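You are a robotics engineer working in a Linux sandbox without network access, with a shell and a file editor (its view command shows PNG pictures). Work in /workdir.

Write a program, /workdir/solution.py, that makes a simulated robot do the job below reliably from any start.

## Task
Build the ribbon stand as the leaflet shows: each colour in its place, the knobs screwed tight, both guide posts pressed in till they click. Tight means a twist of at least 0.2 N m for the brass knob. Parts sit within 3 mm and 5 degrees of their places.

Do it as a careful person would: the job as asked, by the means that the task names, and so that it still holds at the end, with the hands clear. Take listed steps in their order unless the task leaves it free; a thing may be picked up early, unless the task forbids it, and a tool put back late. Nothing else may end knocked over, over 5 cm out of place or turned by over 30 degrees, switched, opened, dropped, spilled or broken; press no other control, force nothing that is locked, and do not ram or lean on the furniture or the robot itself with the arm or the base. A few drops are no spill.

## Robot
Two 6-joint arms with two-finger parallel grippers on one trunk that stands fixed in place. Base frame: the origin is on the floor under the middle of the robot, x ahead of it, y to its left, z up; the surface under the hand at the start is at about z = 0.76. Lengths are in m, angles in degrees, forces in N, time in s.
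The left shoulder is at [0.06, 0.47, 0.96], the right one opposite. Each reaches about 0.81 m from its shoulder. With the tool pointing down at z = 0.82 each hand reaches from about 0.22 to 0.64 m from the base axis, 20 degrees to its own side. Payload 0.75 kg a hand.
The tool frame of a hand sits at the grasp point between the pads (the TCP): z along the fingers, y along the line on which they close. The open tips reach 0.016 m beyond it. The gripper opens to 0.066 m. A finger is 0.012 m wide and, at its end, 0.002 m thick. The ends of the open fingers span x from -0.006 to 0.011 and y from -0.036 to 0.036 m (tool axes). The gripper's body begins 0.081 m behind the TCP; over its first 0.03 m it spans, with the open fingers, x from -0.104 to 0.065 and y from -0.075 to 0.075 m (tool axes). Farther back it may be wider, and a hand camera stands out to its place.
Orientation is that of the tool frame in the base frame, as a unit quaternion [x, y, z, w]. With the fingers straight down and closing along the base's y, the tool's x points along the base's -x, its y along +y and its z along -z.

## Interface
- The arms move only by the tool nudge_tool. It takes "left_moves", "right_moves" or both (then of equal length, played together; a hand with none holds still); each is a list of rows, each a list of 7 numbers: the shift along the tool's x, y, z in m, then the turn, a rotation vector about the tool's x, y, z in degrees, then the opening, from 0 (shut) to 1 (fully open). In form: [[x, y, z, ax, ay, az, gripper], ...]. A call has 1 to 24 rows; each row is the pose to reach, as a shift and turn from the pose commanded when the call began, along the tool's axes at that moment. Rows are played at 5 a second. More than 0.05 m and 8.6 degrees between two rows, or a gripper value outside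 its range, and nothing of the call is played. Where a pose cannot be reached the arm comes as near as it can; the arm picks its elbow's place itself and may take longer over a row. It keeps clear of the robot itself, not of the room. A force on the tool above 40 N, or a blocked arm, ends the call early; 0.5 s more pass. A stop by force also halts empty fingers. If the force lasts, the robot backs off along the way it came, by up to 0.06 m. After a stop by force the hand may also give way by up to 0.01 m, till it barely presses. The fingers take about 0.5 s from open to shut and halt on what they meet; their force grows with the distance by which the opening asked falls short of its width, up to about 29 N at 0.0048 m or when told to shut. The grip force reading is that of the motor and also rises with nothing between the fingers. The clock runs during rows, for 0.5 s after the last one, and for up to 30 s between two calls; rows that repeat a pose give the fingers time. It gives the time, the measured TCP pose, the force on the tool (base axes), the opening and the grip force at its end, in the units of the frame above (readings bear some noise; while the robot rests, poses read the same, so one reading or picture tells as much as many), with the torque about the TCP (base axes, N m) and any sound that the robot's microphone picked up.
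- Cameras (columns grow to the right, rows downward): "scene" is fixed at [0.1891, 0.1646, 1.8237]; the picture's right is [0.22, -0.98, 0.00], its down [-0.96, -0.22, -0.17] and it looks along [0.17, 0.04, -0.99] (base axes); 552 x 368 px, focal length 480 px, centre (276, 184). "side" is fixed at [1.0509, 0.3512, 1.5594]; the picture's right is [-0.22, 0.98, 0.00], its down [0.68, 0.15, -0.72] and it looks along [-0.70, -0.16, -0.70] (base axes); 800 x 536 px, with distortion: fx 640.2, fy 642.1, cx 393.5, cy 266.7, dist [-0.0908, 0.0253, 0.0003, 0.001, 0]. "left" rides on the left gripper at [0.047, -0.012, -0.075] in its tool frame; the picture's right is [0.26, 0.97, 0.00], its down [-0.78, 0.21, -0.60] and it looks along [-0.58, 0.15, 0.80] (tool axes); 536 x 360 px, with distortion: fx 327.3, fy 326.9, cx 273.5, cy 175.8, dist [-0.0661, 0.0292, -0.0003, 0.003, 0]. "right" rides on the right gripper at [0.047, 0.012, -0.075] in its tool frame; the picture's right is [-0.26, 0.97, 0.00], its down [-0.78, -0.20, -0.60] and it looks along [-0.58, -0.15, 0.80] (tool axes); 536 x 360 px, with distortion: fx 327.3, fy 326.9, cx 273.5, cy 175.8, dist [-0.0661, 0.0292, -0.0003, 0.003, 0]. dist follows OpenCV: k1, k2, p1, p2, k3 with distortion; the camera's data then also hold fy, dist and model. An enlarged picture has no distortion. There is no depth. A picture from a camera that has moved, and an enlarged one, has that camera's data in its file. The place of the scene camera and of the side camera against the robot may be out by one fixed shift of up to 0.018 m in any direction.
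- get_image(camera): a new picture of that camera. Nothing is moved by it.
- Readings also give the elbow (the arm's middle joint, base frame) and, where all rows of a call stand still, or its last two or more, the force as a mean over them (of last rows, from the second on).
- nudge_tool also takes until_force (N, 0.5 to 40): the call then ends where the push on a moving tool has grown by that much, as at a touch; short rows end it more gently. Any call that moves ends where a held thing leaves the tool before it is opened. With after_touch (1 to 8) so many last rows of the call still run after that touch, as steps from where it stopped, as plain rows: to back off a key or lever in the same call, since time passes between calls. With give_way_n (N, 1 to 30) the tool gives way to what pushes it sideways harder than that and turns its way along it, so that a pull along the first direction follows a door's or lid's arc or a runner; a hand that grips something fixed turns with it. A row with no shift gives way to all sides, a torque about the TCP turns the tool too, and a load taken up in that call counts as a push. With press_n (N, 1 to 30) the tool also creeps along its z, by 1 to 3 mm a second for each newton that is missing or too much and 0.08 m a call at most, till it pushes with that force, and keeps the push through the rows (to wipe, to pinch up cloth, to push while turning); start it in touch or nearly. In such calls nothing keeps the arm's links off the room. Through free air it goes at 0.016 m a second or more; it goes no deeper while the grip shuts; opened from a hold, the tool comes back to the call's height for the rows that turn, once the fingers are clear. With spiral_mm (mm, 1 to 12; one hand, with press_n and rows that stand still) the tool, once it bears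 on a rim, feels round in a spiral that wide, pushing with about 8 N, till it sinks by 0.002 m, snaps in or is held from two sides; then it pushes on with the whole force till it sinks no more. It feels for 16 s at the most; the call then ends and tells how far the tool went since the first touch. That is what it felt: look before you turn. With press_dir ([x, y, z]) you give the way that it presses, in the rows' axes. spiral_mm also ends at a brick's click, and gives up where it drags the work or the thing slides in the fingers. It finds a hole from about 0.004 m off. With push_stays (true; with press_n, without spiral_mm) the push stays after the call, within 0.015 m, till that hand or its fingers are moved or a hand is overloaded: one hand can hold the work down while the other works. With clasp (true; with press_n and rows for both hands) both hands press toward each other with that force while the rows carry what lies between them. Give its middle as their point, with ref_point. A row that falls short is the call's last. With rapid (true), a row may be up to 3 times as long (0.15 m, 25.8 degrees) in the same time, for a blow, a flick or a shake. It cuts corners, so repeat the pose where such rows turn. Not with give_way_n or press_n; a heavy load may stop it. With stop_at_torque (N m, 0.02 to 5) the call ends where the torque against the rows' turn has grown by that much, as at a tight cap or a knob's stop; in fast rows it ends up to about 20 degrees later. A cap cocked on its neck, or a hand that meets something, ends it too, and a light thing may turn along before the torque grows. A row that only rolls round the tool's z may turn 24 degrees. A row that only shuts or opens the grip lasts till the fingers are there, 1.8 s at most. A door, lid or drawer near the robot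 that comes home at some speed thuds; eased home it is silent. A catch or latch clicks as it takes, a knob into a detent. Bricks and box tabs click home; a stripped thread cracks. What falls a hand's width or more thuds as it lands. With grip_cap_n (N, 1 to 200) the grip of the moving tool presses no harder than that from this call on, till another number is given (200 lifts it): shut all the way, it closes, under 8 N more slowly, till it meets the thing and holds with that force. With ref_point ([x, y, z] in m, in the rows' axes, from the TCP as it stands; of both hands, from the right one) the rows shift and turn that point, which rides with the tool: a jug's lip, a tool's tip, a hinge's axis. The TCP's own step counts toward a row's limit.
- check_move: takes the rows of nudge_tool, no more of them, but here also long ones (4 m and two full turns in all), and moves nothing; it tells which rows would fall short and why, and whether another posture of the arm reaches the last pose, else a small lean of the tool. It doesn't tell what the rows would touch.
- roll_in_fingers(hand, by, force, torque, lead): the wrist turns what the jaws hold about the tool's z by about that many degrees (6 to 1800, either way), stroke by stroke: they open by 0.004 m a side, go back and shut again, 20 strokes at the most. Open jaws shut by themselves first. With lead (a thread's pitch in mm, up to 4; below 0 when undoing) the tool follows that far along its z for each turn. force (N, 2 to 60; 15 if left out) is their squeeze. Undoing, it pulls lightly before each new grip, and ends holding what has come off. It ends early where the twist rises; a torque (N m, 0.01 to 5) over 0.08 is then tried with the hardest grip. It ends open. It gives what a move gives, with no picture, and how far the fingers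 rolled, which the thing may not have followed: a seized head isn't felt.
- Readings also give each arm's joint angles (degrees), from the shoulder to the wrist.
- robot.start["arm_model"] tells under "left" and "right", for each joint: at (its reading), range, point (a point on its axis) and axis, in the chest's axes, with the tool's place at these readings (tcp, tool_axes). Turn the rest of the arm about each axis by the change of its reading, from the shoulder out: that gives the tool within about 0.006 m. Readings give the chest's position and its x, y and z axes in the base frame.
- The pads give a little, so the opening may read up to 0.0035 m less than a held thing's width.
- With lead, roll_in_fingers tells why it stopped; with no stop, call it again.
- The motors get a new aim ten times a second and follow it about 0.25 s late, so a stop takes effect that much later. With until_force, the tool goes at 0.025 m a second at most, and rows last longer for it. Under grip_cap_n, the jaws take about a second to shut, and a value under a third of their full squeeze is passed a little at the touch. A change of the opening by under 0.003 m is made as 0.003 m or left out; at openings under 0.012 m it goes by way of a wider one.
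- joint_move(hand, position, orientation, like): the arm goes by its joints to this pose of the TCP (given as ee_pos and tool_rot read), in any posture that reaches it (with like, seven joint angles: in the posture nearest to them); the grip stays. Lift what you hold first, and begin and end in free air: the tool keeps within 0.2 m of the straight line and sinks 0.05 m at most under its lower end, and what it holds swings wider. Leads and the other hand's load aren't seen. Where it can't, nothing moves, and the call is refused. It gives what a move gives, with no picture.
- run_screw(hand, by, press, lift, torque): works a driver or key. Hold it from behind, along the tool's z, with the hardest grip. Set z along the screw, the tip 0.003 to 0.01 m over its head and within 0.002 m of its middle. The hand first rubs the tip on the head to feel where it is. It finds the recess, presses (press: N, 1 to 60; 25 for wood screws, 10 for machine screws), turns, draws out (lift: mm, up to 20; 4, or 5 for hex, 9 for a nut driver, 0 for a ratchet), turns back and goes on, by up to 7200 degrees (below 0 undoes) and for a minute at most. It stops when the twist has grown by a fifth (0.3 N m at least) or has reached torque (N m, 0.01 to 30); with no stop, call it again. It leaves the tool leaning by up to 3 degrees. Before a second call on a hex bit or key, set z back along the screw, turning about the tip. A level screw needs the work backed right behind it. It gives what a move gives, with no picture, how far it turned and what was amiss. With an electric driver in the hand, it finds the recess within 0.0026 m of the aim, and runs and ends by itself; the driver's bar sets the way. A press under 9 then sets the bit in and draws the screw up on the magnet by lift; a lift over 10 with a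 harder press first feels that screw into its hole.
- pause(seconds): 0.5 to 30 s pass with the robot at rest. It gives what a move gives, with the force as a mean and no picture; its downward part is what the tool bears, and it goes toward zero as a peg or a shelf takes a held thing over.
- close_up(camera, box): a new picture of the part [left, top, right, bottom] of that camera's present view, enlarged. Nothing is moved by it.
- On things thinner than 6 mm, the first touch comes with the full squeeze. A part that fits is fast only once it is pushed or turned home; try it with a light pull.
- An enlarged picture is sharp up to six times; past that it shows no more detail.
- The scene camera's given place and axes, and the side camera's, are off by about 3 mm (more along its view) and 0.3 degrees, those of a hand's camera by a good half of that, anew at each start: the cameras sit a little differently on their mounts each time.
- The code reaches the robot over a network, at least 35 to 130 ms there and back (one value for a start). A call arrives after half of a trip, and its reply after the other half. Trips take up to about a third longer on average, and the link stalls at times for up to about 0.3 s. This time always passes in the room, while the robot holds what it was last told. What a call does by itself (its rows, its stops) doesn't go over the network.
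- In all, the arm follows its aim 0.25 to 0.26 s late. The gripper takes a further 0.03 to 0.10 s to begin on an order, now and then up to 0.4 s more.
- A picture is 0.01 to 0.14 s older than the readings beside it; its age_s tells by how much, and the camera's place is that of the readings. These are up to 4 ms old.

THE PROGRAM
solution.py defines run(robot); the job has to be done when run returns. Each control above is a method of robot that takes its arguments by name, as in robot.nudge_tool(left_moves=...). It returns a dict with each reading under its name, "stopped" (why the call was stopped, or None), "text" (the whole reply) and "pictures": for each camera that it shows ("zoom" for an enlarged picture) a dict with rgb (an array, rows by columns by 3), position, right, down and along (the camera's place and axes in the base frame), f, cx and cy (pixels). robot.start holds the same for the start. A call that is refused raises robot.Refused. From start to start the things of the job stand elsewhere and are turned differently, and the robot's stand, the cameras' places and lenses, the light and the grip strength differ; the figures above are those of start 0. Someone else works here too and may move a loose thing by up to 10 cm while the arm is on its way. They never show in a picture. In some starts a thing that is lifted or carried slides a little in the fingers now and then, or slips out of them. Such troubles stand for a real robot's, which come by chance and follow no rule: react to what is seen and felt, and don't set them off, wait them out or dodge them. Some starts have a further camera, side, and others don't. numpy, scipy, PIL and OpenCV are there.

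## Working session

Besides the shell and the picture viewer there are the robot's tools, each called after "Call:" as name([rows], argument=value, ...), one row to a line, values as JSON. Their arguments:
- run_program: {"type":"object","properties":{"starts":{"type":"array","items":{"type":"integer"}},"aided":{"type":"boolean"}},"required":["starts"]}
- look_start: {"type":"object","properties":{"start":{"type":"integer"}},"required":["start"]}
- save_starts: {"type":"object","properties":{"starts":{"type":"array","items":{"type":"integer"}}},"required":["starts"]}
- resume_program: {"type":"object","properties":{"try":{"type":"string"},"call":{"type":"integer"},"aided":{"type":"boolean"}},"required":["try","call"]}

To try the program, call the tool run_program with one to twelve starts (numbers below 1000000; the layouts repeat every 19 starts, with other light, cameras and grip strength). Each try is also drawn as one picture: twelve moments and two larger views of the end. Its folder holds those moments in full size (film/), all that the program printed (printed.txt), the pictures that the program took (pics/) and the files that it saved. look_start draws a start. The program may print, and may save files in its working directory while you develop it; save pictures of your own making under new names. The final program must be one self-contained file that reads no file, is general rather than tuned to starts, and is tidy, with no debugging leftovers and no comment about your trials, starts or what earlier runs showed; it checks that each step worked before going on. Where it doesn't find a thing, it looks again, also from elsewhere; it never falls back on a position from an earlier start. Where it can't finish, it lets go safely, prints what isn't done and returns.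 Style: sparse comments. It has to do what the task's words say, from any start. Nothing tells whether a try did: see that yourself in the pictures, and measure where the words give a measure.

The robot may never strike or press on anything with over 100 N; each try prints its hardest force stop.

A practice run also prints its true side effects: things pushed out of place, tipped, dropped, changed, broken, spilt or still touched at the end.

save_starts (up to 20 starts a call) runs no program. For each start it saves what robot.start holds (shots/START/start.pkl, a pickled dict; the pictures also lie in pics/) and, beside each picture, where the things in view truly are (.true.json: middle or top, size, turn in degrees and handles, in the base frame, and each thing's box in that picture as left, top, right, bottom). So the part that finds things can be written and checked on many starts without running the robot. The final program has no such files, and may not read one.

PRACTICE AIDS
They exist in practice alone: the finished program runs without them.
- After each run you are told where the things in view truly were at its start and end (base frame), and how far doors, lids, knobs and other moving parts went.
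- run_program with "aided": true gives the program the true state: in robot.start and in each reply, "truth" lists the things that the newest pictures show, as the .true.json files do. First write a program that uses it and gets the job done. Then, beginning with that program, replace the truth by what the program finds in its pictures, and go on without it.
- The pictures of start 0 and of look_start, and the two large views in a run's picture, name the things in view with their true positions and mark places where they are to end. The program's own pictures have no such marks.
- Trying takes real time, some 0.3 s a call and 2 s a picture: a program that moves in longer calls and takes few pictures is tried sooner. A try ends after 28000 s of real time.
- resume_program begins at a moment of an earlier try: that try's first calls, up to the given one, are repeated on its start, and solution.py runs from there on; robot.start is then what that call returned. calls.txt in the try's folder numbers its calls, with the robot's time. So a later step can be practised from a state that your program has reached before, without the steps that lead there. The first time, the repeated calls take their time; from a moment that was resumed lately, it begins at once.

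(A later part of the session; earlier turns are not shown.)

Call:
run_program(starts=[2049,2047,2043,2040,999331,271828,2046,2066,2059,2062,2053,2056])

```text
start 2049: the program ran to its end; ended at 1683 s after 989 calls; force stops 0; side effects: none; picture: runs/056_start2049/film.png
truly, at the start (base frame, m): ribbon stand base middle [0.407, 0.338, 0.808], turned -14.0 degrees; spacer ring middle [0.376, 0.789, 0.765], turned 81.0 degrees; wide red reel middle [0.319, 0.618, 0.782], turned -94.0 degrees; narrow white reel middle [0.481, 0.104, 0.776], turned -99.0 degrees; spacer ring middle [0.469, 0.755, 0.771], turned 123.0 degrees; wide yellow reel middle [0.269, 0.528, 0.781], turned -1.0 degrees; narrow purple reel middle [0.302, 0.138, 0.776], turned -57.0 degrees; spacer ring middle [0.386, 0.566, 0.773], turned 57.0 degrees; wide green reel middle [0.302, 0.755, 0.782], turned -162.0 degrees; narrow blue reel middle [0.402, 0.116, 0.776], turned -99.0 degrees; top bar middle [0.449, 0.609, 0.781], turned -94.0 degrees; brass knob middle [0.359, 0.009, 0.778], turned -127.0 degrees; brass knob middle [0.367, 0.056, 0.778], turned 162.0 degrees; brass knob middle [0.436, 0.022, 0.778], turned -24.0 degrees; guide post middle [0.462, -0.025, 0.776], turned 114.0 degrees; guide post middle [0.356, -0.053, 0.771], turned -116.0 degrees
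truly, at the end (base frame, m): ribbon stand base middle [0.399, 0.339, 0.808], turned -15.0 degrees; spacer ring middle [0.403, 0.356, 0.787], turned -26.0 degrees; wide red reel middle [0.324, 0.377, 0.807], turned 177.0 degrees; narrow white reel middle [0.324, 0.377, 0.83], turned -55.0 degrees; spacer ring middle [0.483, 0.336, 0.787], turned 18.0 degrees; wide yellow reel middle [0.404, 0.356, 0.807], turned -13.0 degrees; narrow purple reel middle [0.403, 0.356, 0.83], turned -89.0 degrees; spacer ring middle [0.325, 0.377, 0.787], turned 9.0 degrees; wide green reel middle [0.484, 0.336, 0.807], turned 123.0 degrees; narrow blue reel middle [0.483, 0.336, 0.83], turned -85.0 degrees; top bar middle [0.404, 0.356, 0.845], turned 166.0 degrees; brass knob middle [0.404, 0.356, 0.86], turned -7.0 degrees; brass knob middle [0.325, 0.377, 0.86], turned -82.0 degrees; brass knob middle [0.483, 0.336, 0.86], turned 53.0 degrees; guide post middle [0.429, 0.29, 0.8], turned -89.0 degrees; guide post middle [0.35, 0.311, 0.8], turned -54.0 degrees
The ribbon stand is built.

start 2047: the program ran to its end; ended at 1781 s after 1066 calls; force stops 0; side effects: none; picture: runs/056_start2047/film.png
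truly, at the start (base frame, m): ribbon stand base middle [0.394, 0.234, 0.808], turned 143.0 degrees; spacer ring middle [0.4, 0.538, 0.773], turned -101.0 degrees; wide red reel middle [0.455, 0.675, 0.781], turned 5.0 degrees; narrow white reel middle [0.508, 0.004, 0.776], turned 96.0 degrees; spacer ring middle [0.289, 0.715, 0.765], turned -86.0 degrees; wide yellow reel middle [0.287, 0.45, 0.781], turned 55.0 degrees; narrow purple reel middle [0.294, 0.028, 0.776], turned -112.0 degrees; spacer ring middle [0.41, 0.433, 0.773], turned -87.0 degrees; wide green reel middle [0.303, 0.61, 0.782], turned -20.0 degrees; narrow blue reel middle [0.4, -0.006, 0.776], turned -90.0 degrees; top bar middle [0.46, 0.526, 0.781], turned -87.0 degrees; brass knob middle [0.298, -0.152, 0.778], turned 22.0 degrees; brass knob middle [0.379, -0.085, 0.778], turned 73.0 degrees; brass knob middle [0.315, -0.094, 0.778], turned 85.0 degrees; guide post middle [0.387, -0.139, 0.776], turned -134.0 degrees; guide post middle [0.475, -0.18, 0.772], turned -104.0 degrees
truly, at the end (base frame, m): ribbon stand base middle [0.39, 0.242, 0.808], turned 143.0 degrees; spacer ring middle [0.379, 0.227, 0.787], turned 140.0 degrees; wide red reel middle [0.445, 0.179, 0.807], turned -128.0 degrees; narrow white reel middle [0.445, 0.179, 0.83], turned 100.0 degrees; spacer ring middle [0.445, 0.179, 0.787], turned -143.0 degrees; wide yellow reel middle [0.378, 0.227, 0.807], turned -12.0 degrees; narrow purple reel middle [0.379, 0.227, 0.83], turned -125.0 degrees; spacer ring middle [0.313, 0.277, 0.787], turned -176.0 degrees; wide green reel middle [0.313, 0.277, 0.807], turned -49.0 degrees; narrow blue reel middle [0.314, 0.277, 0.83], turned 151.0 degrees; top bar middle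 [0.379, 0.228, 0.845], turned 143.0 degrees; brass knob middle [0.313, 0.277, 0.86], turned 78.0 degrees; brass knob middle [0.379, 0.227, 0.86], turned -104.0 degrees; brass knob middle [0.445, 0.178, 0.86], turned 167.0 degrees; guide post middle [0.447, 0.249, 0.8], turned -36.0 degrees; guide post middle [0.381, 0.298, 0.8], turned 110.0 degrees
The ribbon stand is built.

start 2043: the program ran to its end; ended at 1891 s after 1106 calls; force stops 0; side effects: none; picture: runs/056_start2043/film.png
truly, at the start (base frame, m): ribbon stand base middle [0.41, 0.215, 0.808], turned 22.0 degrees; spacer ring middle [0.446, 0.701, 0.765], turned -77.0 degrees; wide red reel middle [0.339, 0.506, 0.782], turned -154.0 degrees; narrow white reel middle [0.49, 0.017, 0.776], turned -57.0 degrees; spacer ring middle [0.339, 0.687, 0.765], turned -102.0 degrees; wide yellow reel middle [0.3, 0.411, 0.782], turned 176.0 degrees; narrow purple reel middle [0.294, 0.022, 0.776], turned 149.0 degrees; spacer ring middle [0.389, 0.411, 0.773], turned -66.0 degrees; wide green reel middle [0.303, 0.577, 0.782], turned -82.0 degrees; narrow blue reel middle [0.399, -0.045, 0.776], turned 91.0 degrees; top bar middle [0.445, 0.506, 0.781], turned -82.0 degrees; brass knob middle [0.408, -0.132, 0.778], turned -88.0 degrees; brass knob middle [0.29, -0.114, 0.778], turned -175.0 degrees; brass knob middle [0.481, -0.05, 0.778], turned -179.0 degrees; guide post middle [0.446, -0.108, 0.776], turned 170.0 degrees; guide post middle [0.316, -0.16, 0.775], turned -107.0 degrees
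truly, at the end (base frame, m): ribbon stand base middle [0.411, 0.216, 0.808], turned 22.0 degrees; spacer ring middle [0.481, 0.263, 0.787], turned -101.0 degrees; wide red reel middle [0.327, 0.203, 0.807], turned 161.0 degrees; narrow white reel middle [0.329, 0.203, 0.83], turned 3.0 degrees; spacer ring middle [0.404, 0.234, 0.787], turned -177.0 degrees; wide yellow reel middle [0.404, 0.233, 0.807], turned -153.0 degrees; narrow purple reel middle [0.405, 0.233, 0.83], turned -138.0 degrees; spacer ring middle [0.328, 0.203, 0.787], turned -81.0 degrees; wide green reel middle [0.481, 0.263, 0.807], turned -34.0 degrees; narrow blue reel middle [0.481, 0.263, 0.83], turned 165.0 degrees; top bar middle [0.405, 0.234, 0.845], turned -158.0 degrees; brass knob middle [0.48, 0.264, 0.86], turned -14.0 degrees; brass knob middle [0.328, 0.203, 0.86], turned 59.0 degrees; brass knob middle [0.404, 0.233, 0.86], turned 74.0 degrees; guide post middle [0.464, 0.195, 0.8], turned 14.0 degrees; guide post middle [0.388, 0.164, 0.8], turned 175.0 degrees
Trying again, as the green reel is not where it was seen
The ribbon stand is built.

start 2040: the program ran to its end; ended at 1881 s after 1102 calls; force stops 0; side effects: none; picture: runs/056_start2040/film.png
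truly, at the start (base frame, m): ribbon stand base middle [0.379, 0.075, 0.808], turned -178.0 degrees; spacer ring middle [0.291, 0.669, 0.765], turned -179.0 degrees; wide red reel middle [0.314, 0.475, 0.782], turned -90.0 degrees; narrow white reel middle [0.495, -0.063, 0.776], turned -28.0 degrees; spacer ring middle [0.388, 0.475, 0.773], turned -90.0 degrees; wide yellow reel middle [0.308, 0.327, 0.781], turned 75.0 degrees; narrow purple reel middle [0.31, -0.061, 0.776], turned -89.0 degrees; spacer ring middle [0.47, 0.326, 0.77], turned 84.0 degrees; wide green reel middle [0.437, 0.675, 0.774], turned 85.0 degrees; narrow blue reel middle [0.39, -0.06, 0.776], turned -89.0 degrees; top bar middle [0.444, 0.475, 0.781], turned -90.0 degrees; brass knob middle [0.311, -0.139, 0.778], turned -89.0 degrees; brass knob middle [0.393, -0.209, 0.778], turned -14.0 degrees; brass knob middle [0.295, -0.218, 0.778], turned -110.0 degrees; guide post middle [0.376, -0.143, 0.776], turned -16.0 degrees; guide post middle [0.426, -0.129, 0.776], turned -75.0 degrees
truly, at the end (base frame, m): ribbon stand base middle [0.379, 0.091, 0.808], turned -177.0 degrees; spacer ring middle [0.462, 0.077, 0.787], turned -44.0 degrees; wide red reel middle [0.462, 0.077, 0.807], turned 167.0 degrees; narrow white reel middle [0.463, 0.077, 0.83], turned 18.0 degrees; spacer ring middle [0.38, 0.073, 0.787], turned 173.0 degrees; wide yellow reel middle [0.38, 0.073, 0.807], turned 1.0 degrees; narrow purple reel middle [0.381, 0.073, 0.83], turned 45.0 degrees; spacer ring middle [0.299, 0.068, 0.787], turned -8.0 degrees; wide green reel middle [0.298, 0.069, 0.807], turned 178.0 degrees; narrow blue reel middle [0.299, 0.069, 0.83], turned -74.0 degrees; top bar middle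 [0.38, 0.074, 0.845], turned -178.0 degrees; brass knob middle [0.462, 0.077, 0.86], turned 177.0 degrees; brass knob middle [0.298, 0.069, 0.86], turned -109.0 degrees; brass knob middle [0.38, 0.073, 0.86], turned -152.0 degrees; guide post middle [0.418, 0.133, 0.8], turned 125.0 degrees; guide post middle [0.336, 0.129, 0.8], turned 17.0 degrees
The ribbon stand is built.

start 999331: the program ran to its end; ended at 1944 s after 1150 calls; force stops 0; side effects: none; picture: runs/056_start999331/film.png
truly, at the start (base frame, m): ribbon stand base middle [0.379, 0.075, 0.808], turned -178.0 degrees; spacer ring middle [0.291, 0.669, 0.765], turned -179.0 degrees; wide red reel middle [0.314, 0.475, 0.782], turned -90.0 degrees; narrow white reel middle [0.495, -0.063, 0.776], turned -28.0 degrees; spacer ring middle [0.388, 0.475, 0.773], turned -90.0 degrees; wide yellow reel middle [0.308, 0.326, 0.781], turned 75.0 degrees; narrow purple reel middle [0.31, -0.061, 0.776], turned -89.0 degrees; spacer ring middle [0.47, 0.326, 0.77], turned 84.0 degrees; wide green reel middle [0.437, 0.675, 0.774], turned 85.0 degrees; narrow blue reel middle [0.39, -0.06, 0.776], turned -89.0 degrees; top bar middle [0.444, 0.475, 0.781], turned -90.0 degrees; brass knob middle [0.311, -0.139, 0.778], turned -89.0 degrees; brass knob middle [0.393, -0.209, 0.778], turned -14.0 degrees; brass knob middle [0.295, -0.218, 0.778], turned -110.0 degrees; guide post middle [0.375, -0.143, 0.776], turned -16.0 degrees; guide post middle [0.426, -0.129, 0.776], turned -75.0 degrees
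truly, at the end (base frame, m): ribbon stand base middle [0.377, 0.088, 0.808], turned -179.0 degrees; spacer ring middle [0.459, 0.072, 0.787], turned 137.0 degrees; wide red reel middle [0.459, 0.071, 0.807], turned -119.0 degrees; narrow white reel middle [0.459, 0.072, 0.83], turned 46.0 degrees; spacer ring middle [0.378, 0.07, 0.787], turned -44.0 degrees; wide yellow reel middle [0.378, 0.07, 0.807], turned 164.0 degrees; narrow purple reel middle [0.378, 0.07, 0.83], turned 90.0 degrees; spacer ring middle [0.296, 0.07, 0.787], turned 157.0 degrees; wide green reel middle [0.296, 0.068, 0.807], turned 82.0 degrees; narrow blue reel middle [0.296, 0.068, 0.83], turned 28.0 degrees; top bar middle [0.378, 0.07, 0.845], turned 2.0 degrees; brass knob middle [0.46, 0.072, 0.86], turned -122.0 degrees; brass knob middle [0.296, 0.069, 0.86], turned -95.0 degrees; brass knob middle [0.378, 0.07, 0.86], turned -154.0 degrees; guide post middle [0.418, 0.129, 0.8], turned 166.0 degrees; guide post middle [0.336, 0.128, 0.8], turned 19.0 degrees
Trying again, as the green reel is not where it was seen
The ribbon stand is built.

start 271828: the program ran to its end; ended at 3968 s after 1990 calls; force stops 0; side effects: none; picture: runs/056_start271828/film.png
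truly, at the start (base frame, m): ribbon stand base middle [0.394, 0.234, 0.808], turned 143.0 degrees; spacer ring middle [0.4, 0.538, 0.773], turned -101.0 degrees; wide red reel middle [0.455, 0.675, 0.781], turned 5.0 degrees; narrow white reel middle [0.508, 0.004, 0.776], turned 96.0 degrees; spacer ring middle [0.288, 0.715, 0.765], turned -86.0 degrees; wide yellow reel middle [0.287, 0.45, 0.781], turned 55.0 degrees; narrow purple reel middle [0.294, 0.028, 0.776], turned -112.0 degrees; spacer ring middle [0.41, 0.433, 0.773], turned -87.0 degrees; wide green reel middle [0.303, 0.61, 0.782], turned -20.0 degrees; narrow blue reel middle [0.4, -0.006, 0.776], turned -90.0 degrees; top bar middle [0.46, 0.526, 0.781], turned -87.0 degrees; brass knob middle [0.298, -0.152, 0.778], turned 22.0 degrees; brass knob middle [0.379, -0.085, 0.778], turned 73.0 degrees; brass knob middle [0.315, -0.094, 0.778], turned 85.0 degrees; guide post middle [0.387, -0.139, 0.776], turned -134.0 degrees; guide post middle [0.475, -0.18, 0.772], turned -104.0 degrees
truly, at the end (base frame, m): ribbon stand base middle [0.396, 0.233, 0.808], turned 143.0 degrees; spacer ring middle [0.384, 0.218, 0.787], turned 173.0 degrees; wide red reel middle [0.45, 0.17, 0.807], turned -103.0 degrees; narrow white reel middle [0.45, 0.169, 0.83], turned 111.0 degrees; spacer ring middle [0.45, 0.17, 0.787], turned -97.0 degrees; wide yellow reel middle [0.384, 0.219, 0.807], turned 16.0 degrees; narrow purple reel middle [0.384, 0.218, 0.83], turned -175.0 degrees; spacer ring middle [0.319, 0.267, 0.787], turned -27.0 degrees; wide green reel middle [0.319, 0.267, 0.807], turned -138.0 degrees; narrow blue reel middle [0.319, 0.267, 0.83], turned -45.0 degrees; top bar middle [0.384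, 0.219, 0.845], turned 143.0 degrees; brass knob middle [0.319, 0.268, 0.86], turned 95.0 degrees; brass knob middle [0.385, 0.219, 0.86], turned 49.0 degrees; brass knob middle [0.45, 0.169, 0.86], turned 167.0 degrees; guide post middle [0.453, 0.24, 0.8], turned -18.0 degrees; guide post middle [0.111, -0.117, 0.054], turned -58.0 degrees
Trying again, as the guide post is not where it was seen
Trying again, as the left hand missed the guide post's cap
Trying again, as the right arm fell short: stopped in row 5 (right hand): the held thing left the tool; the commanded pose is now the measured one
Trying again, as there is no way to take the guide post
Trying again, as no guide post is found
Trying again, as no guide post is found
Trying again, as no guide post is found
Trying again, as no guide post is found
Trying again, as no guide post is found
Trying again, as no guide post is found
Trying again, as no guide post is found
Stopped, as the guide post could not be fitted. Not done: guide post.

start 2046: the program ran to its end; ended at 2061 s after 1203 calls; force stops 0; side effects: none; picture: runs/056_start2046/film.png
truly, at the start (base frame, m): ribbon stand base middle [0.472, 0.291, 0.808], turned 25.0 degrees; spacer ring middle [0.507, 0.806, 0.765], turned 127.0 degrees; wide red reel middle [0.342, 0.627, 0.782], turned 0.0 degrees; narrow white reel middle [0.559, 0.125, 0.776], turned -175.0 degrees; spacer ring middle [0.425, 0.713, 0.773], turned 33.0 degrees; wide yellow reel middle [0.363, 0.487, 0.782], turned 7.0 degrees; narrow purple reel middle [0.372, 0.105, 0.776], turned -93.0 degrees; spacer ring middle [0.486, 0.478, 0.771], turned 14.0 degrees; wide green reel middle [0.338, 0.758, 0.782], turned 37.0 degrees; narrow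 blue reel middle [0.452, 0.101, 0.776], turned -93.0 degrees; top bar middle [0.494, 0.625, 0.781], turned -90.0 degrees; brass knob middle [0.395, 0.038, 0.778], turned 172.0 degrees; brass knob middle [0.525, -0.053, 0.778], turned -18.0 degrees; brass knob middle [0.515, -0.004, 0.778], turned 96.0 degrees; guide post middle [0.46, -0.005, 0.776], turned -168.0 degrees; guide post middle [0.515, 0.071, 0.776], turned -136.0 degrees
truly, at the end (base frame, m): ribbon stand base middle [0.461, 0.29, 0.808], turned 17.0 degrees; spacer ring middle [0.533, 0.331, 0.787], turned 105.0 degrees; wide red reel middle [0.377, 0.283, 0.807], turned 40.0 degrees; narrow white reel middle [0.376, 0.283, 0.83], turned -90.0 degrees; spacer ring middle [0.455, 0.307, 0.787], turned 11.0 degrees; wide yellow reel middle [0.454, 0.307, 0.807], turned -30.0 degrees; narrow purple reel middle [0.454, 0.307, 0.83], turned 36.0 degrees; spacer ring middle [0.376, 0.283, 0.787], turned -49.0 degrees; wide green reel middle [0.533, 0.332, 0.807], turned 15.0 degrees; narrow blue reel middle [0.532, 0.332, 0.83], turned -10.0 degrees; top bar middle [0.456, 0.307, 0.845], turned -163.0 degrees; brass knob middle [0.377, 0.283, 0.86], turned 4.0 degrees; brass knob middle [0.533, 0.332, 0.86], turned 26.0 degrees; brass knob middle [0.455, 0.307, 0.86], turned -152.0 degrees; guide post middle [0.512, 0.264, 0.8], turned 160.0 degrees; guide post middle [0.433, 0.24, 0.8], turned 4.0 degrees
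Trying again, as the left arm was stopped: stopped in row 9 (left hand): the held thing left the tool; the commanded pose is now the measured one
Trying again, as the fingers do not get down round the guide post
The ribbon stand is built.

start 2066: the program ran to its end; ended at 1855 s after 1066 calls; force stops 0; side effects: none; picture: runs/056_start2066/film.png
truly, at the start (base frame, m): ribbon stand base middle [0.394, 0.234, 0.808], turned 143.0 degrees; spacer ring middle [0.4, 0.538, 0.773], turned -101.0 degrees; wide red reel middle [0.455, 0.675, 0.781], turned 5.0 degrees; narrow white reel middle [0.508, 0.004, 0.776], turned 96.0 degrees; spacer ring middle [0.289, 0.715, 0.765], turned -86.0 degrees; wide yellow reel middle [0.287, 0.45, 0.781], turned 55.0 degrees; narrow purple reel middle [0.294, 0.028, 0.776], turned -112.0 degrees; spacer ring middle [0.41, 0.433, 0.773], turned -87.0 degrees; wide green reel middle [0.303, 0.61, 0.782], turned -20.0 degrees; narrow blue reel middle [0.4, -0.006, 0.776], turned -90.0 degrees; top bar middle [0.46, 0.526, 0.781], turned -87.0 degrees; brass knob middle [0.298, -0.152, 0.778], turned 22.0 degrees; brass knob middle [0.379, -0.085, 0.778], turned 73.0 degrees; brass knob middle [0.315, -0.094, 0.778], turned 85.0 degrees; guide post middle [0.387, -0.139, 0.776], turned -134.0 degrees; guide post middle [0.475, -0.18, 0.772], turned -104.0 degrees
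truly, at the end (base frame, m): ribbon stand base middle [0.387, 0.238, 0.808], turned 142.0 degrees; spacer ring middle [0.375, 0.224, 0.787], turned -163.0 degrees; wide red reel middle [0.439, 0.174, 0.807], turned -106.0 degrees; narrow white reel middle [0.44, 0.174, 0.83], turned 110.0 degrees; spacer ring middle [0.44, 0.174, 0.787], turned 154.0 degrees; wide yellow reel middle [0.375, 0.225, 0.807], turned 20.0 degrees; narrow purple reel middle [0.375, 0.224, 0.83], turned -97.0 degrees; spacer ring middle [0.311, 0.274, 0.787], turned -148.0 degrees; wide green reel middle [0.31, 0.274, 0.807], turned -50.0 degrees; narrow blue reel middle [0.31, 0.274, 0.83], turned 162.0 degrees; top bar middle [0.375, 0.224, 0.845], turned 142.0 degrees; brass knob middle [0.311, 0.274, 0.86], turned 22.0 degrees; brass knob middle [0.376, 0.224, 0.86], turned 124.0 degrees; brass knob middle [0.44, 0.173, 0.86], turned 63.0 degrees; guide post middle [0.444, 0.244, 0.8], turned -26.0 degrees; guide post middle [0.379, 0.295, 0.8], turned 108.0 degrees
The ribbon stand is built.

start 2059: the program ran to its end; ended at 2159 s after 1237 calls; force stops 0; side effects: none; picture: runs/056_start2059/film.png
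truly, at the start (base frame, m): ribbon stand base middle [0.379, 0.075, 0.808], turned -178.0 degrees; spacer ring middle [0.291, 0.669, 0.765], turned -179.0 degrees; wide red reel middle [0.314, 0.475, 0.782], turned -90.0 degrees; narrow white reel middle [0.495, -0.063, 0.776], turned -28.0 degrees; spacer ring middle [0.388, 0.475, 0.773], turned -90.0 degrees; wide yellow reel middle [0.308, 0.327, 0.781], turned 75.0 degrees; narrow purple reel middle [0.31, -0.061, 0.776], turned -89.0 degrees; spacer ring middle [0.47, 0.326, 0.77], turned 84.0 degrees; wide green reel middle [0.437, 0.675, 0.774], turned 85.0 degrees; narrow blue reel middle [0.39, -0.06, 0.776], turned -89.0 degrees; top bar middle [0.444, 0.475, 0.781], turned -90.0 degrees; brass knob middle [0.311, -0.139, 0.778], turned -89.0 degrees; brass knob middle [0.393, -0.209, 0.778], turned -14.0 degrees; brass knob middle [0.295, -0.218, 0.778], turned -110.0 degrees; guide post middle [0.376, -0.143, 0.776], turned -16.0 degrees; guide post middle [0.426, -0.129, 0.776], turned -75.0 degrees
truly, at the end (base frame, m): ribbon stand base middle [0.379, 0.088, 0.808], turned -177.0 degrees; spacer ring middle [0.461, 0.073, 0.787], turned -30.0 degrees; wide red reel middle [0.461, 0.073, 0.807], turned 150.0 degrees; narrow white reel middle [0.461, 0.073, 0.83], turned 17.0 degrees; spacer ring middle [0.38, 0.07, 0.787], turned 41.0 degrees; wide yellow reel middle [0.38, 0.071, 0.807], turned 39.0 degrees; narrow purple reel middle [0.38, 0.07, 0.83], turned -29.0 degrees; spacer ring middle [0.297, 0.067, 0.787], turned -6.0 degrees; wide green reel middle [0.298, 0.067, 0.807], turned -111.0 degrees; narrow blue reel middle [0.297, 0.067, 0.83], turned -28.0 degrees; top bar middle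 [0.379, 0.07, 0.845], turned 2.0 degrees; brass knob middle [0.462, 0.074, 0.86], turned 162.0 degrees; brass knob middle [0.298, 0.066, 0.86], turned -108.0 degrees; brass knob middle [0.38, 0.07, 0.86], turned -179.0 degrees; guide post middle [0.418, 0.13, 0.8], turned 164.0 degrees; guide post middle [0.336, 0.126, 0.8], turned 74.0 degrees
Trying again, as the guide post does not go in
The ribbon stand is built.

start 2062: the program ran to its end; ended at 1783 s after 1069 calls; force stops 0; side effects: none; picture: runs/056_start2062/film.png
truly, at the start (base frame, m): ribbon stand base middle [0.41, 0.215, 0.808], turned 22.0 degrees; spacer ring middle [0.446, 0.701, 0.765], turned -77.0 degrees; wide red reel middle [0.339, 0.506, 0.782], turned -154.0 degrees; narrow white reel middle [0.49, 0.017, 0.776], turned -57.0 degrees; spacer ring middle [0.339, 0.687, 0.765], turned -102.0 degrees; wide yellow reel middle [0.3, 0.411, 0.782], turned 176.0 degrees; narrow purple reel middle [0.294, 0.022, 0.776], turned 149.0 degrees; spacer ring middle [0.389, 0.411, 0.773], turned -66.0 degrees; wide green reel middle [0.303, 0.577, 0.782], turned -82.0 degrees; narrow blue reel middle [0.399, -0.045, 0.776], turned 91.0 degrees; top bar middle [0.445, 0.506, 0.781], turned -82.0 degrees; brass knob middle [0.408, -0.132, 0.778], turned -88.0 degrees; brass knob middle [0.29, -0.114, 0.778], turned -175.0 degrees; brass knob middle [0.481, -0.05, 0.778], turned -179.0 degrees; guide post middle [0.446, -0.108, 0.776], turned 170.0 degrees; guide post middle [0.316, -0.16, 0.775], turned -107.0 degrees
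truly, at the end (base frame, m): ribbon stand base middle [0.408, 0.215, 0.808], turned 20.0 degrees; spacer ring middle [0.478, 0.261, 0.787], turned -78.0 degrees; wide red reel middle [0.324, 0.203, 0.807], turned -95.0 degrees; narrow white reel middle [0.325, 0.204, 0.83], turned -1.0 degrees; spacer ring middle [0.402, 0.232, 0.787], turned -179.0 degrees; wide yellow reel middle [0.401, 0.232, 0.807], turned -124.0 degrees; narrow purple reel middle [0.402, 0.232, 0.83], turned -151.0 degrees; spacer ring middle [0.325, 0.204, 0.787], turned -82.0 degrees; wide green reel middle [0.478, 0.261, 0.807], turned -114.0 degrees; narrow blue reel middle [0.479, 0.26, 0.83], turned 31.0 degrees; top bar middle [0.402, 0.232, 0.845], turned 20.0 degrees; brass knob middle [0.479, 0.26, 0.86], turned -18.0 degrees; brass knob middle [0.325, 0.203, 0.86], turned -63.0 degrees; brass knob middle [0.402, 0.232, 0.86], turned -110.0 degrees; guide post middle [0.46, 0.192, 0.8], turned -38.0 degrees; guide post middle [0.383, 0.163, 0.8], turned 152.0 degrees
The ribbon stand is built.

start 2053: the program ran to its end; ended at 2058 s after 1227 calls; force stops 0; side effects: none; picture: runs/056_start2053/film.png
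truly, at the start (base frame, m): ribbon stand base middle [0.512, 0.196, 0.808], turned 42.0 degrees; spacer ring middle [0.464, 0.595, 0.773], turned -159.0 degrees; wide red reel middle [0.391, 0.574, 0.782], turned -19.0 degrees; narrow white reel middle [0.553, -0.009, 0.776], turned -30.0 degrees; spacer ring middle [0.535, 0.669, 0.772], turned -13.0 degrees; wide yellow reel middle [0.411, 0.475, 0.782], turned 140.0 degrees; narrow purple reel middle [0.391, 0.013, 0.776], turned 79.0 degrees; spacer ring middle [0.392, 0.383, 0.772], turned 40.0 degrees; wide green reel middle [0.448, 0.721, 0.774], turned 138.0 degrees; narrow blue reel middle [0.588, -0.138, 0.776], turned -73.0 degrees; top bar middle [0.557, 0.524, 0.781], turned -89.0 degrees; brass knob middle [0.494, -0.18, 0.77], turned 20.0 degrees; brass knob middle [0.469, -0.053, 0.778], turned 137.0 degrees; brass knob middle [0.422, -0.168, 0.778], turned -127.0 degrees; guide post middle [0.397, -0.077, 0.775], turned -147.0 degrees; guide post middle [0.43, -0.115, 0.776], turned -177.0 degrees
truly, at the end (base frame, m): ribbon stand base middle [0.498, 0.213, 0.808], turned 41.0 degrees; spacer ring middle [0.487, 0.227, 0.787], turned -145.0 degrees; wide red reel middle [0.424, 0.173, 0.807], turned 11.0 degrees; narrow white reel middle [0.425, 0.173, 0.83], turned 60.0 degrees; spacer ring middle [0.548, 0.281, 0.787], turned -67.0 degrees; wide yellow reel middle [0.487, 0.227, 0.807], turned -147.0 degrees; narrow purple reel middle [0.487, 0.227, 0.83], turned 153.0 degrees; spacer ring middle [0.425, 0.173, 0.787], turned 36.0 degrees; wide green reel middle [0.548, 0.28, 0.807], turned -162.0 degrees; narrow blue reel middle [0.548, 0.281, 0.83], turned 141.0 degrees; top bar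 middle [0.485, 0.227, 0.845], turned -139.0 degrees; brass knob middle [0.548, 0.281, 0.86], turned 108.0 degrees; brass knob middle [0.424, 0.173, 0.86], turned -178.0 degrees; brass knob middle [0.486, 0.227, 0.86], turned -131.0 degrees; guide post middle [0.493, 0.156, 0.8], turned 19.0 degrees; guide post middle [0.555, 0.21, 0.8], turned -146.0 degrees
Trying again, as the right arm fell short: stopped in row 5 (right hand): the held thing left the tool; the commanded pose is now the measured one
The ribbon stand is built.

start 2056: the program ran to its end; ended at 1792 s after 1087 calls; force stops 0; side effects: none; picture: runs/056_start2056/film.png
truly, at the start (base frame, m): ribbon stand base middle [0.404, 0.23, 0.808], turned -33.0 degrees; spacer ring middle [0.335, 0.616, 0.773], turned -126.0 degrees; wide red reel middle [0.305, 0.706, 0.774], turned -28.0 degrees; narrow white reel middle [0.48, -0.006, 0.776], turned -90.0 degrees; spacer ring middle [0.358, 0.542, 0.773], turned -73.0 degrees; wide yellow reel middle [0.304, 0.461, 0.782], turned 31.0 degrees; narrow purple reel middle [0.296, 0.021, 0.776], turned 158.0 degrees; spacer ring middle [0.379, 0.485, 0.773], turned -85.0 degrees; wide green reel middle [0.391, 0.725, 0.774], turned 92.0 degrees; narrow blue reel middle [0.4, -0.006, 0.776], turned -90.0 degrees; top bar middle [0.444, 0.525, 0.781], turned -90.0 degrees; brass knob middle [0.29, -0.079, 0.778], turned -66.0 degrees; brass knob middle [0.407, -0.118, 0.778], turned -113.0 degrees; brass knob middle [0.484, -0.139, 0.778], turned -13.0 degrees; guide post middle [0.392, -0.163, 0.775], turned -21.0 degrees; guide post middle [0.27, -0.145, 0.771], turned -106.0 degrees
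truly, at the end (base frame, m): ribbon stand base middle [0.402, 0.232, 0.808], turned -32.0 degrees; spacer ring middle [0.412, 0.247, 0.787], turned 127.0 degrees; wide red reel middle [0.342, 0.291, 0.807], turned -87.0 degrees; narrow white reel middle [0.343, 0.291, 0.83], turned -73.0 degrees; spacer ring middle [0.342, 0.291, 0.787], turned -117.0 degrees; wide yellow reel middle [0.413, 0.247, 0.807], turned 45.0 degrees; narrow purple reel middle [0.412, 0.246, 0.83], turned 172.0 degrees; spacer ring middle [0.481, 0.203, 0.787], turned -69.0 degrees; wide green reel middle [0.481, 0.204, 0.807], turned 63.0 degrees; narrow blue reel middle [0.48, 0.203, 0.83], turned -73.0 degrees; top bar middle [0.412, 0.247, 0.845], turned 148.0 degrees; brass knob middle [0.342, 0.291, 0.86], turned -5.0 degrees; brass knob middle [0.412, 0.247, 0.86], turned -129.0 degrees; brass knob middle [0.481, 0.204, 0.86], turned -36.0 degrees; guide post middle [0.416, 0.176, 0.8], turned -66.0 degrees; guide post middle [0.346, 0.22, 0.8], turned 95.0 degrees
The ribbon stand is built.
```

```bash
cd /workdir; grep -h "^CPU" runs/056_*/log.txt | tr '\n' ' '; echo; f=runs/056_start271828/log.txt; n=$(grep -n "missed the guide" $f | head -1 | cut -d: -f1); sed -n "$((n-26)),$((n+62))p" $f | grep -v "peg \|SNAP" | cut -c1-185
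```

```text
CPU 111.657714769 ['VmHWM:\t  356700 kB'] CPU 116.424812639 ['VmHWM:\t  344484 kB'] CPU 147.193109942 ['VmHWM:\t  338536 kB'] CPU 96.326029449 ['VmHWM:\t  288328 kB'] CPU 86.063650568 ['VmHWM:\t  293704 kB'] CPU 141.127195918 ['VmHWM:\t  332576 kB'] CPU 99.993614202 ['VmHWM:\t  323540 kB'] CPU 129.157854891 ['VmHWM:\t  336136 kB'] CPU 99.947586231 ['VmHWM:\t  302240 kB'] CPU 103.318089101 ['VmHWM:\t  301980 kB'] CPU 680.974657452 ['VmHWM:\t  348612 kB'] CPU 124.749053987 ['VmHWM:\t  343136 kB'] 
  HEARD 1013 1766.3 ['heard: snap'] {'heard': 'snap'}
    push [-2.3  0.7 15.7] [457.95 233.86 828.94] snap
  #181 fit base 0.90 [0.2 0.  0.1] [-0. -0.  0.] 
  #182 fit base 0.90 [0.3 0.  0. ] [-0. -0. -0.] 
  #183 fit guide post 0.80 [-0.   0.2  0.1] [-0.3  0.2  0. ] 
  seat [ 0.11 -0.14  0.06] 0.4
STEP guide post False
  plan None inf
  handover -90 0.2
  #184 fit guide post 0.65 [ 0.2  0.  -1. ] [-0.4 -0.1  0.3] 
  #185 fit guide post 0.72 [-0.1 -0.1  0. ] [-0.2  0.1 -0.2] 
    settled 0 [-0.67  0.53] above -0.0 askew 0.17
    settled 1 [-0.87 -0.1 ] above 5.9 askew -0.44
    sunk 2 above -0.7 beyond 0.14 [0.6 0.7 4. ]
  gripped 0.0108 33.1 [ 0.16 -0.91  1.16]
    slid 0.47838277509086036 0.5644865882182852
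  #186 held guide post 0.56 [-1.9  0.   0.4] [ 0.  -4.2  0.1] G [24.8 -0.2 10.9] [-1.    0.01 -0.08] w 10.8
    slid 0.44264046887300135 0.553691610223545
  #187 held guide post 0.55 [-0.8 -0.4  0.1] [ 0.1 -8.4 -0.3] G [23.3 -0.8 15.1] [-0.97  0.01 -0.22] w 9.8
  #188 offered post 0.52 [ 0.7  1.9 -2.5] [-4.6 -4.   0.6] 
  #189 offered post 0.52 [-0.8 -0.2  0.1] [-0.6 -0.4 -0. ] 
    settled 0 [0.74 0.3 ] above 5.8 askew 0.02
    sunk 1 above -0.1 beyond -0.03 [-3.   8.1  0.8]
  gripped 0.0 [-1.19  0.76  0.08]
TROUBLE the left hand missed the guide post's cap
  HEARD 1061 1846.5 ['heard: thud, thud, thud', 'stopped in row 5 (right hand): the held thing left the tool; the commanded pose is now the measured one'] {'heard': 'thud, thud, thud'}
TROUBLE the right arm fell short: stopped in row 5 (right hand): the held thing left the tool; the commanded pose is now the measured one
  #190 survey
  #191 fit base 0.83 [-0.5 -0.4 -0. ] [ 0.  -0.  -0.1] 
STEP guide post True
  #192 fit base 0.89 [0.1 0.4 0.6] [-0.1  0.1  0.1] 
  #193 examined guide post 0.12 [0.16 0.16 0.17] [384. 285. 801.] 0.00 [0. 0. 0.] [0. 0. 0.] 
  found guide post [('0.33', [451.0, 142.0, 810.0], '1.00'), ('0.31', [475.0, 171.0, 809.0], '-0.98'), ('0.27', [456.0, 184.0, 810.0], '-1.00'), ('0.26', [431.0, 158.0, 823.0], '-1.00')
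  found guide post [('0.27', [456.0, 184.0, 810.0], '-1.00'), ('0.26', [431.0, 158.0, 823.0], '-1.00'), ('0.22', [451.0, 185.0, 879.0], '1.00'), ('0.21', [428.0, 159.0, 866.0], '0.99'),
  found guide post [('0.21', [429.0, 161.0, 834.0], '0.97'), ('0.19', [418.0, 168.0, 867.0], '0.99'), ('0.18', [437.0, 158.0, 807.0], '-0.00'), ('0.18', [443.0, 189.0, 851.0], '0.99'), 
  #194 examined guide post 0.28 [0.3  0.3  0.25] [445. 187. 876.] 0.23 [0. 0. 0.] [0. 0. 0.] 
  #195 examined guide post 0.35 [0.34 0.31 0.4 ] [429. 164. 833.] 0.25 [0. 0. 0.] [0. 0. 0.] 
  #196 examined guide post 0.28 [0.29 0.24 0.34] [420. 166. 867.] 0.32 [0. 0. 0.] [0. 0. 0.] 
  #197 examined guide post 0.00 [0.34 0.   0.4 ] [437. 158. 805.] 0.18 [0. 0. 0.] [0. 0. 0.] 
  found guide post [('0.19', [479.0, -456.0, 766.0], '-0.01'), ('0.19', [445.0, -437.0, 786.0], '-0.96'), ('0.18', [431.0, -430.0, 789.0], '0.96'), ('0.18', [458.0, -448.0, 768.0], '0.1
  found guide post [('0.08', [628.0, -62.0, 768.0], '0.06'), ('0.05', [634.0, -75.0, 789.0], '0.99'), ('0.04', [654.0, -40.0, 764.0], '-0.18'), ('0.00', [354.0, -145.0, 795.0], '1.00'),
  found guide post [('0.02', [436.0, -145.0, 793.0], '-0.98'), ('0.00', [354.0, -145.0, 795.0], '1.00')]
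  found guide post [('0.18', [572.0, 92.0, 767.0], '0.10'), ('0.17', [573.0, 116.0, 766.0], '-0.04'), ('0.15', [568.0, 121.0, 787.0], '0.98'), ('0.14', [575.0, 142.0, 767.0], '0.01'), (
  found guide post [('0.03', [346.0, -129.0, 806.0], '0.98'), ('0.02', [340.0, -117.0, 796.0], '0.96'), ('0.01', [354.0, -143.0, 795.0], '0.98'), ('0.01', [354.0, 32.0, 767.0], '-0.09')
  found guide post [('0.22', [566.0, 39.0, 764.0], '0.04'), ('0.21', [569.0, 65.0, 766.0], '-0.06'), ('0.13', [560.0, 82.0, 789.0], '0.96'), ('0.12', [559.0, 38.0, 787.0], '0.97'), ('0.
  found guide post [('0.20', [587.0, -224.0, 767.0], '-0.05'), ('0.14', [580.0, -190.0, 787.0], '-0.92'), ('0.12', [579.0, -221.0, 787.0], '-0.98'), ('0.02', [442.0, -119.0, 794.0], '0.
  found guide post [('0.01', [426.0, -149.0, 804.0], '-0.96'), ('0.00', [445.0, -144.0, 796.0], '0.99'), ('0.00', [354.0, -145.0, 795.0], '1.00')]
  found guide post [('0.00', [433.0, 129.0, 767.0], '0.11'), ('0.00', [423.0, 119.0, 783.0], '-0.04'), ('0.00', [354.0, -145.0, 795.0], '1.00'), ('0.00', [444.0, -147.0, 795.0], '1.00')
  found guide post [('0.11', [564.0, 654.0, 766.0], '0.06'), ('0.04', [533.0, 731.0, 788.0], '0.94'), ('0.03', [544.0, 713.0, 784.0], '-0.97'), ('0.00', [354.0, -145.0, 795.0], '1.00'),
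  found guide post [('0.18', [483.0, 642.0, 794.0], '0.99'), ('0.14', [580.0, 604.0, 786.0], '-0.99'), ('0.12', [577.0, 601.0, 767.0], '-0.13'), ('0.11', [612.0, 568.0, 767.0], '-0.14')
  found guide post [('0.34', [281.0, 569.0, 792.0], '0.99'), ('0.19', [281.0, 577.0, 766.0], '0.01'), ('0.19', [287.0, 554.0, 767.0], '-0.02'), ('0.11', [268.0, 607.0, 766.0], '0.00'), 
  found guide post [('0.14', [280.0, 615.0, 774.0], '-0.06'), ('0.12', [284.0, 585.0, 774.0], '-0.15'), ('0.12', [237.0, 578.0, 786.0], '1.00'), ('0.12', [240.0, 578.0, 767.0], '0.01'),
  #198 examined guide post 0.14 [0.16 0.18 0.14] [284. 567. 787.] 0.09 [0. 0. 0.] [0. 0. 0.] 
  #199 examined guide post 0.25 [0.25 0.21 0.29] [282. 620. 775.] 0.18 [0. 0. 0.] [0. 0. 0.] 
  #200 examined guide post 0.23 [0.24 0.22 0.25] [285. 587. 771.] 0.17 [0. 0. 0.] [0. 0. 0.] 
  found guide post [('0.17', [489.0, 440.0, 795.0], '0.95'), ('0.11', [255.0, 360.0, 766.0], '0.00'), ('0.10', [257.0, 359.0, 787.0], '-0.99'), ('0.10', [306.0, 377.0, 786.0], '-0.97'),
  found guide post [('0.25', [668.0, 317.0, 767.0], '-0.07'), ('0.21', [607.0, 345.0, 767.0], '0.10'), ('0.18', [575.0, 360.0, 786.0], '-0.95'), ('0.17', [630.0, 336.0, 766.0], '-0.12')
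  found guide post [('0.28', [421.0, 165.0, 867.0], '-1.00'), ('0.22', [434.0, 154.0, 847.0], '-0.04'), ('0.21', [405.0, 176.0, 865.0], '0.97'), ('0.20', [436.0, 155.0, 811.0], '-0.00')
  found guide post [('0.17', [533.0, 366.0, 786.0], '-1.00'), ('0.12', [458.0, 258.0, 811.0], '0.99'), ('0.09', [509.0, 337.0, 766.0], '0.08'), ('0.08', [541.0, 386.0, 767.0], '0.07'), 
  found guide post [('0.31', [440.0, 128.0, 786.0], '0.98'), ('0.19', [508.0, 138.0, 766.0], '-0.00'), ('0.19', [573.0, 206.0, 766.0], '0.03'), ('0.19', [498.0, 148.0, 787.0], '-0.96'),
  found guide post [('0.12', [440.0, 146.0, 824.0], '0.08'), ('0.11', [407.0, 141.0, 859.0], '0.99'), ('0.08', [427.0, 136.0, 839.0], '0.08'), ('0.00', [354.0, -145.0, 795.0], '1.00'), 
  #201 examined guide post 0.11 [0.16 0.18 0.14] [443. 123. 787.] 0.00 [0. 0. 0.] [0. 0. 0.] 
  found guide post [('0.12', [316.0, 251.0, 899.0], '0.99'), ('0.11', [458.0, 361.0, 767.0], '0.06'), ('0.11', [396.0, 154.0, 862.0], '-0.98'), ('0.11', [408.0, 151.0, 848.0], '1.00'), 
  found guide post [('0.36', [567.0, 43.0, 764.0], '0.04'), ('0.25', [431.0, 187.0, 811.0], '-1.00'), ('0.23', [479.0, 181.0, 808.0], '-0.99'), ('0.21', [485.0, 192.0, 790.0], '0.03'), 
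  found guide post [('0.21', [565.0, 2.0, 765.0], '-0.12'), ('0.20', [566.0, 27.0, 765.0], '0.01'), ('0.20', [567.0, -22.0, 765.0], '0.12'), ('0.19', [569.0, 56.0, 766.0], '0.08'), ('0.
  #202 examined guide post 0.52 [0.44 0.61 0.44] [570.  40. 766.] 0.25 [0. 0. 0.] [0. 0. 0.] 
  #203 examined guide post 0.41 [0.45 0.54 0.31] [568.  -7. 767.] 0.31 [0. 0. 0.] [0. 0. 0.] 
  #204 examined guide post 0.48 [0.49 0.6  0.38] [569.  28. 767.] 0.28 [0. 0. 0.] [0. 0. 0.] 
  #205 examined guide post 0.00 [0.45 0.5  0.  ] [568. -27. 765.] 0.35 [0. 0. 0.] [0. 0. 0.] 
  plan None inf
  dislodge left inf 0.003 [-34.47  28.93   0.  ] [ 0.  0. -1.]
TROUBLE there is no way to take the guide post
  #206 survey
```

```bash
cd /workdir && f=runs/056_start2046/log.txt; n=$(grep -n "TROUBLE the left arm was stopped" $f | head -1 | cut -d: -f1); sed -n "$((n-48)),$((n+6))p" $f | grep -v "peg \|SNAP\|push \[" | cut -c1-150
```

```text
  #115 fit base 0.55 [ 0.4  0.1 -0.4] [ 0.1  0.  -0.1] 
  #116 fit base 0.55 [ 0.6  0.2 -0.5] [ 0.1  0.  -0.1] 
    settled 1 [ 0.29 -0.3 ] above 6.6 askew -0.00
    sunk 2 above 5.1 beyond 1.21 [-5.9  3.6 11.8]
  entered 0.1 [0.23 0.31 6.83]
    stroke twist -0.01 w 26.2 [-1.2  0.2  4.3]
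    tips above bar 9.2
    regrip [-0.95 -0.45  0.29] tilt 2.1
    settled 1 [-0.74 -0.27] above 0.1 askew 0.01
    stroke twist 0.00 w 26.2 [-0.5 -0.2  3.3]
    tips above bar 8.1
    regrip [-1.39 -0.77  1.79] tilt 2.4
    settled 3 [0.01 0.89] above 0.5 askew 0.36
    stroke twist 0.01 w 26.2 [ 1.9 -0.4  4.4]
    tips above bar 6.4
    regrip [-1.53 -1.04  3.41] tilt 2.1
    settled 0 [-1.01 -0.08] above 5.5 askew 0.41
    sunk 1 above 0.8 beyond 0.12 [-2.8  0.5  3. ]
    regrip [-1.72  0.45 -0.8 ] tilt 0.3
    settled 2 [-0.11  0.55] above 0.1 askew 0.12
    stroke twist 0.10 w 26.2 [-2.6  0.9  2.9]
    tips above bar 9.2
    regrip [-0.66 -0.93  0.21] tilt 0.6
    settled 1 [-0.75 -0.78] above -0.0 askew 0.64
    stroke twist 0.05 w 26.2 [-2.5 -0.1  4.8]
    tips above bar 8.3
    regrip [-1.7  -2.73  1.41] tilt 0.1
    settled 1 [-0.21 -0.78] above 0.1 askew 0.99
    stroke twist 0.03 w 25.8 [-0.5 -0.3  7.8]
    tips above bar 7.1
    regrip [-1.43 -2.05  2.32] tilt 0.1
    settled 1 [-0.94 -0.42] above -0.2 askew 0.74
  HEARD 569 962.1 ['stopped in row 9 (left hand): the held thing left the tool; the commanded pose is now the measured one'] {}
TROUBLE the left arm was stopped: stopped in row 9 (left hand): the held thing left the tool; the commanded pose is now the measured one
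  #117 survey
  #118 fit base 0.43 [-9.6 -0.3 -0.9] [-0.  -0.  -6.2] 
  found base 0.49 [461.52 292.17 807.34]
STEP knob True
  #119 fit base 0.53 [-0.   0.6  0.6] [ 0.1 -0.2 -0.1] 
```

```bash
cd /workdir && OMP_NUM_THREADS=1 python work/show.py 056_start271828 185 186 187 188 189 190; grep -n "def holds" -A32 src/e_plan.py; grep -n "^POST\|^PEG\|^WIDTHS" -A2 src/c_model.py src/e_plan.py | head -24
```

```text
40:def holds(shape):
41-    def standing(pitches, tips, price, **options):
42-        return [Hold(pitch, tips + extra + 7 * np.cos(np.radians(pitch)) + 8 * abs(np.sin(np.radians(pitch))),
43-                     (pitch / price) ** 2 + extra / 2, **options) for pitch in pitches for extra in (0, 2.5)]
44-
45-    if shape is POST:
46-        heights = {False: ((24, 0), (31, 1), (13, 1), (42, 2), (54, 3)), True: ((36, 0), (26, 1), (45, 1))}
47-        return [Hold(0, 53)] + [
48-            Hold(sense * (90 + lean), height, (lean / 20) ** 2 + price, (3, 0, 9.5 + abs(lean) / 12))
49-            for sense in (1, -1) for lean in (0, -15, 15, -30, 30, -45, 45)
50-            for height, price in heights[abs(lean) > 40]]
51-    if shape is KNOB:
52-        return (standing([0], 4, 1, pad=(0, 0, 9)) + standing([15, -15, 30, -30], 3, 15)
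53-                + [Hold(pitch, 15, 4) for pitch in (45, -45, 90, -90, 135, -135)])
54-    if shape is BAR:
55-        return standing([0, 10, -10, 20, -20], 0.5, 10)
56-    return standing([0, 10, -10, 20, -20, 30, -30, 45, -45], 4 if shape is WIDE_REEL else 1.5, 20)
57-
58-
59-def levelled(thing):
60-    """The pose of a thing, turned about its axis in the one way that planning counts spins from."""
61-    T = thing.T
62-    if thing.shape in (BAR, KNOB) and thing.axis[2] > 0.7:
63-        return T
64-    across = unit(np.cross(UP, thing.axis) if abs(thing.axis[2]) < 0.995 else np.cross(thing.axis, [1, 0, 0]))
65-    return pose(np.array([np.cross(across, thing.axis), across, thing.axis]).T, T[:3, 3])
66-
67-
68-def facing(thing, way):
69-    """The pose of a thing, with its axis turned towards a way if both its ends are alike."""
70-    if thing.shape in (KNOB, POST) or thing.axis @ way >= 0:
71-        return thing.T
72-    return thing.T @ pose(turn([1, 0, 0], 180), 2 * thing.shape.middle)
src/c_model.py:71:POST_BODY = Shape(rods=[(0, 0, 8, 11, 15), (0, 0, 6, 15, 52), (0, 0, 7.9, 52, 56.1)])
src/c_model.py:72:PEG = Shape(rods=[(0, 0, 4, 0.5, 10)], circles=[(0, 0, 3.1, 0)])
src/c_model.py:73:POST = Shape(rods=[(0, 0, 4, 0.5, 11), *1000 * POST_BODY.rods],
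src/c_model.py-74-             circles=[(0, 0, *size) for size in ((3.1, 0), (8, 11), (8, 15), (8, 15), (6.1, 15.1), (6.1, 51.9),
src/c_model.py-75-                                                 (7.9, 52), (7.1, 56.8))])
--
src/e_plan.py:9:WIDTHS = {RING: 0.036, WIDE_REEL: 0.056, NARROW_REEL: 0.056, BAR: 0.024, KNOB: 0.028, POST: 0.016}
src/e_plan.py-10-
src/e_plan.py-11-
```

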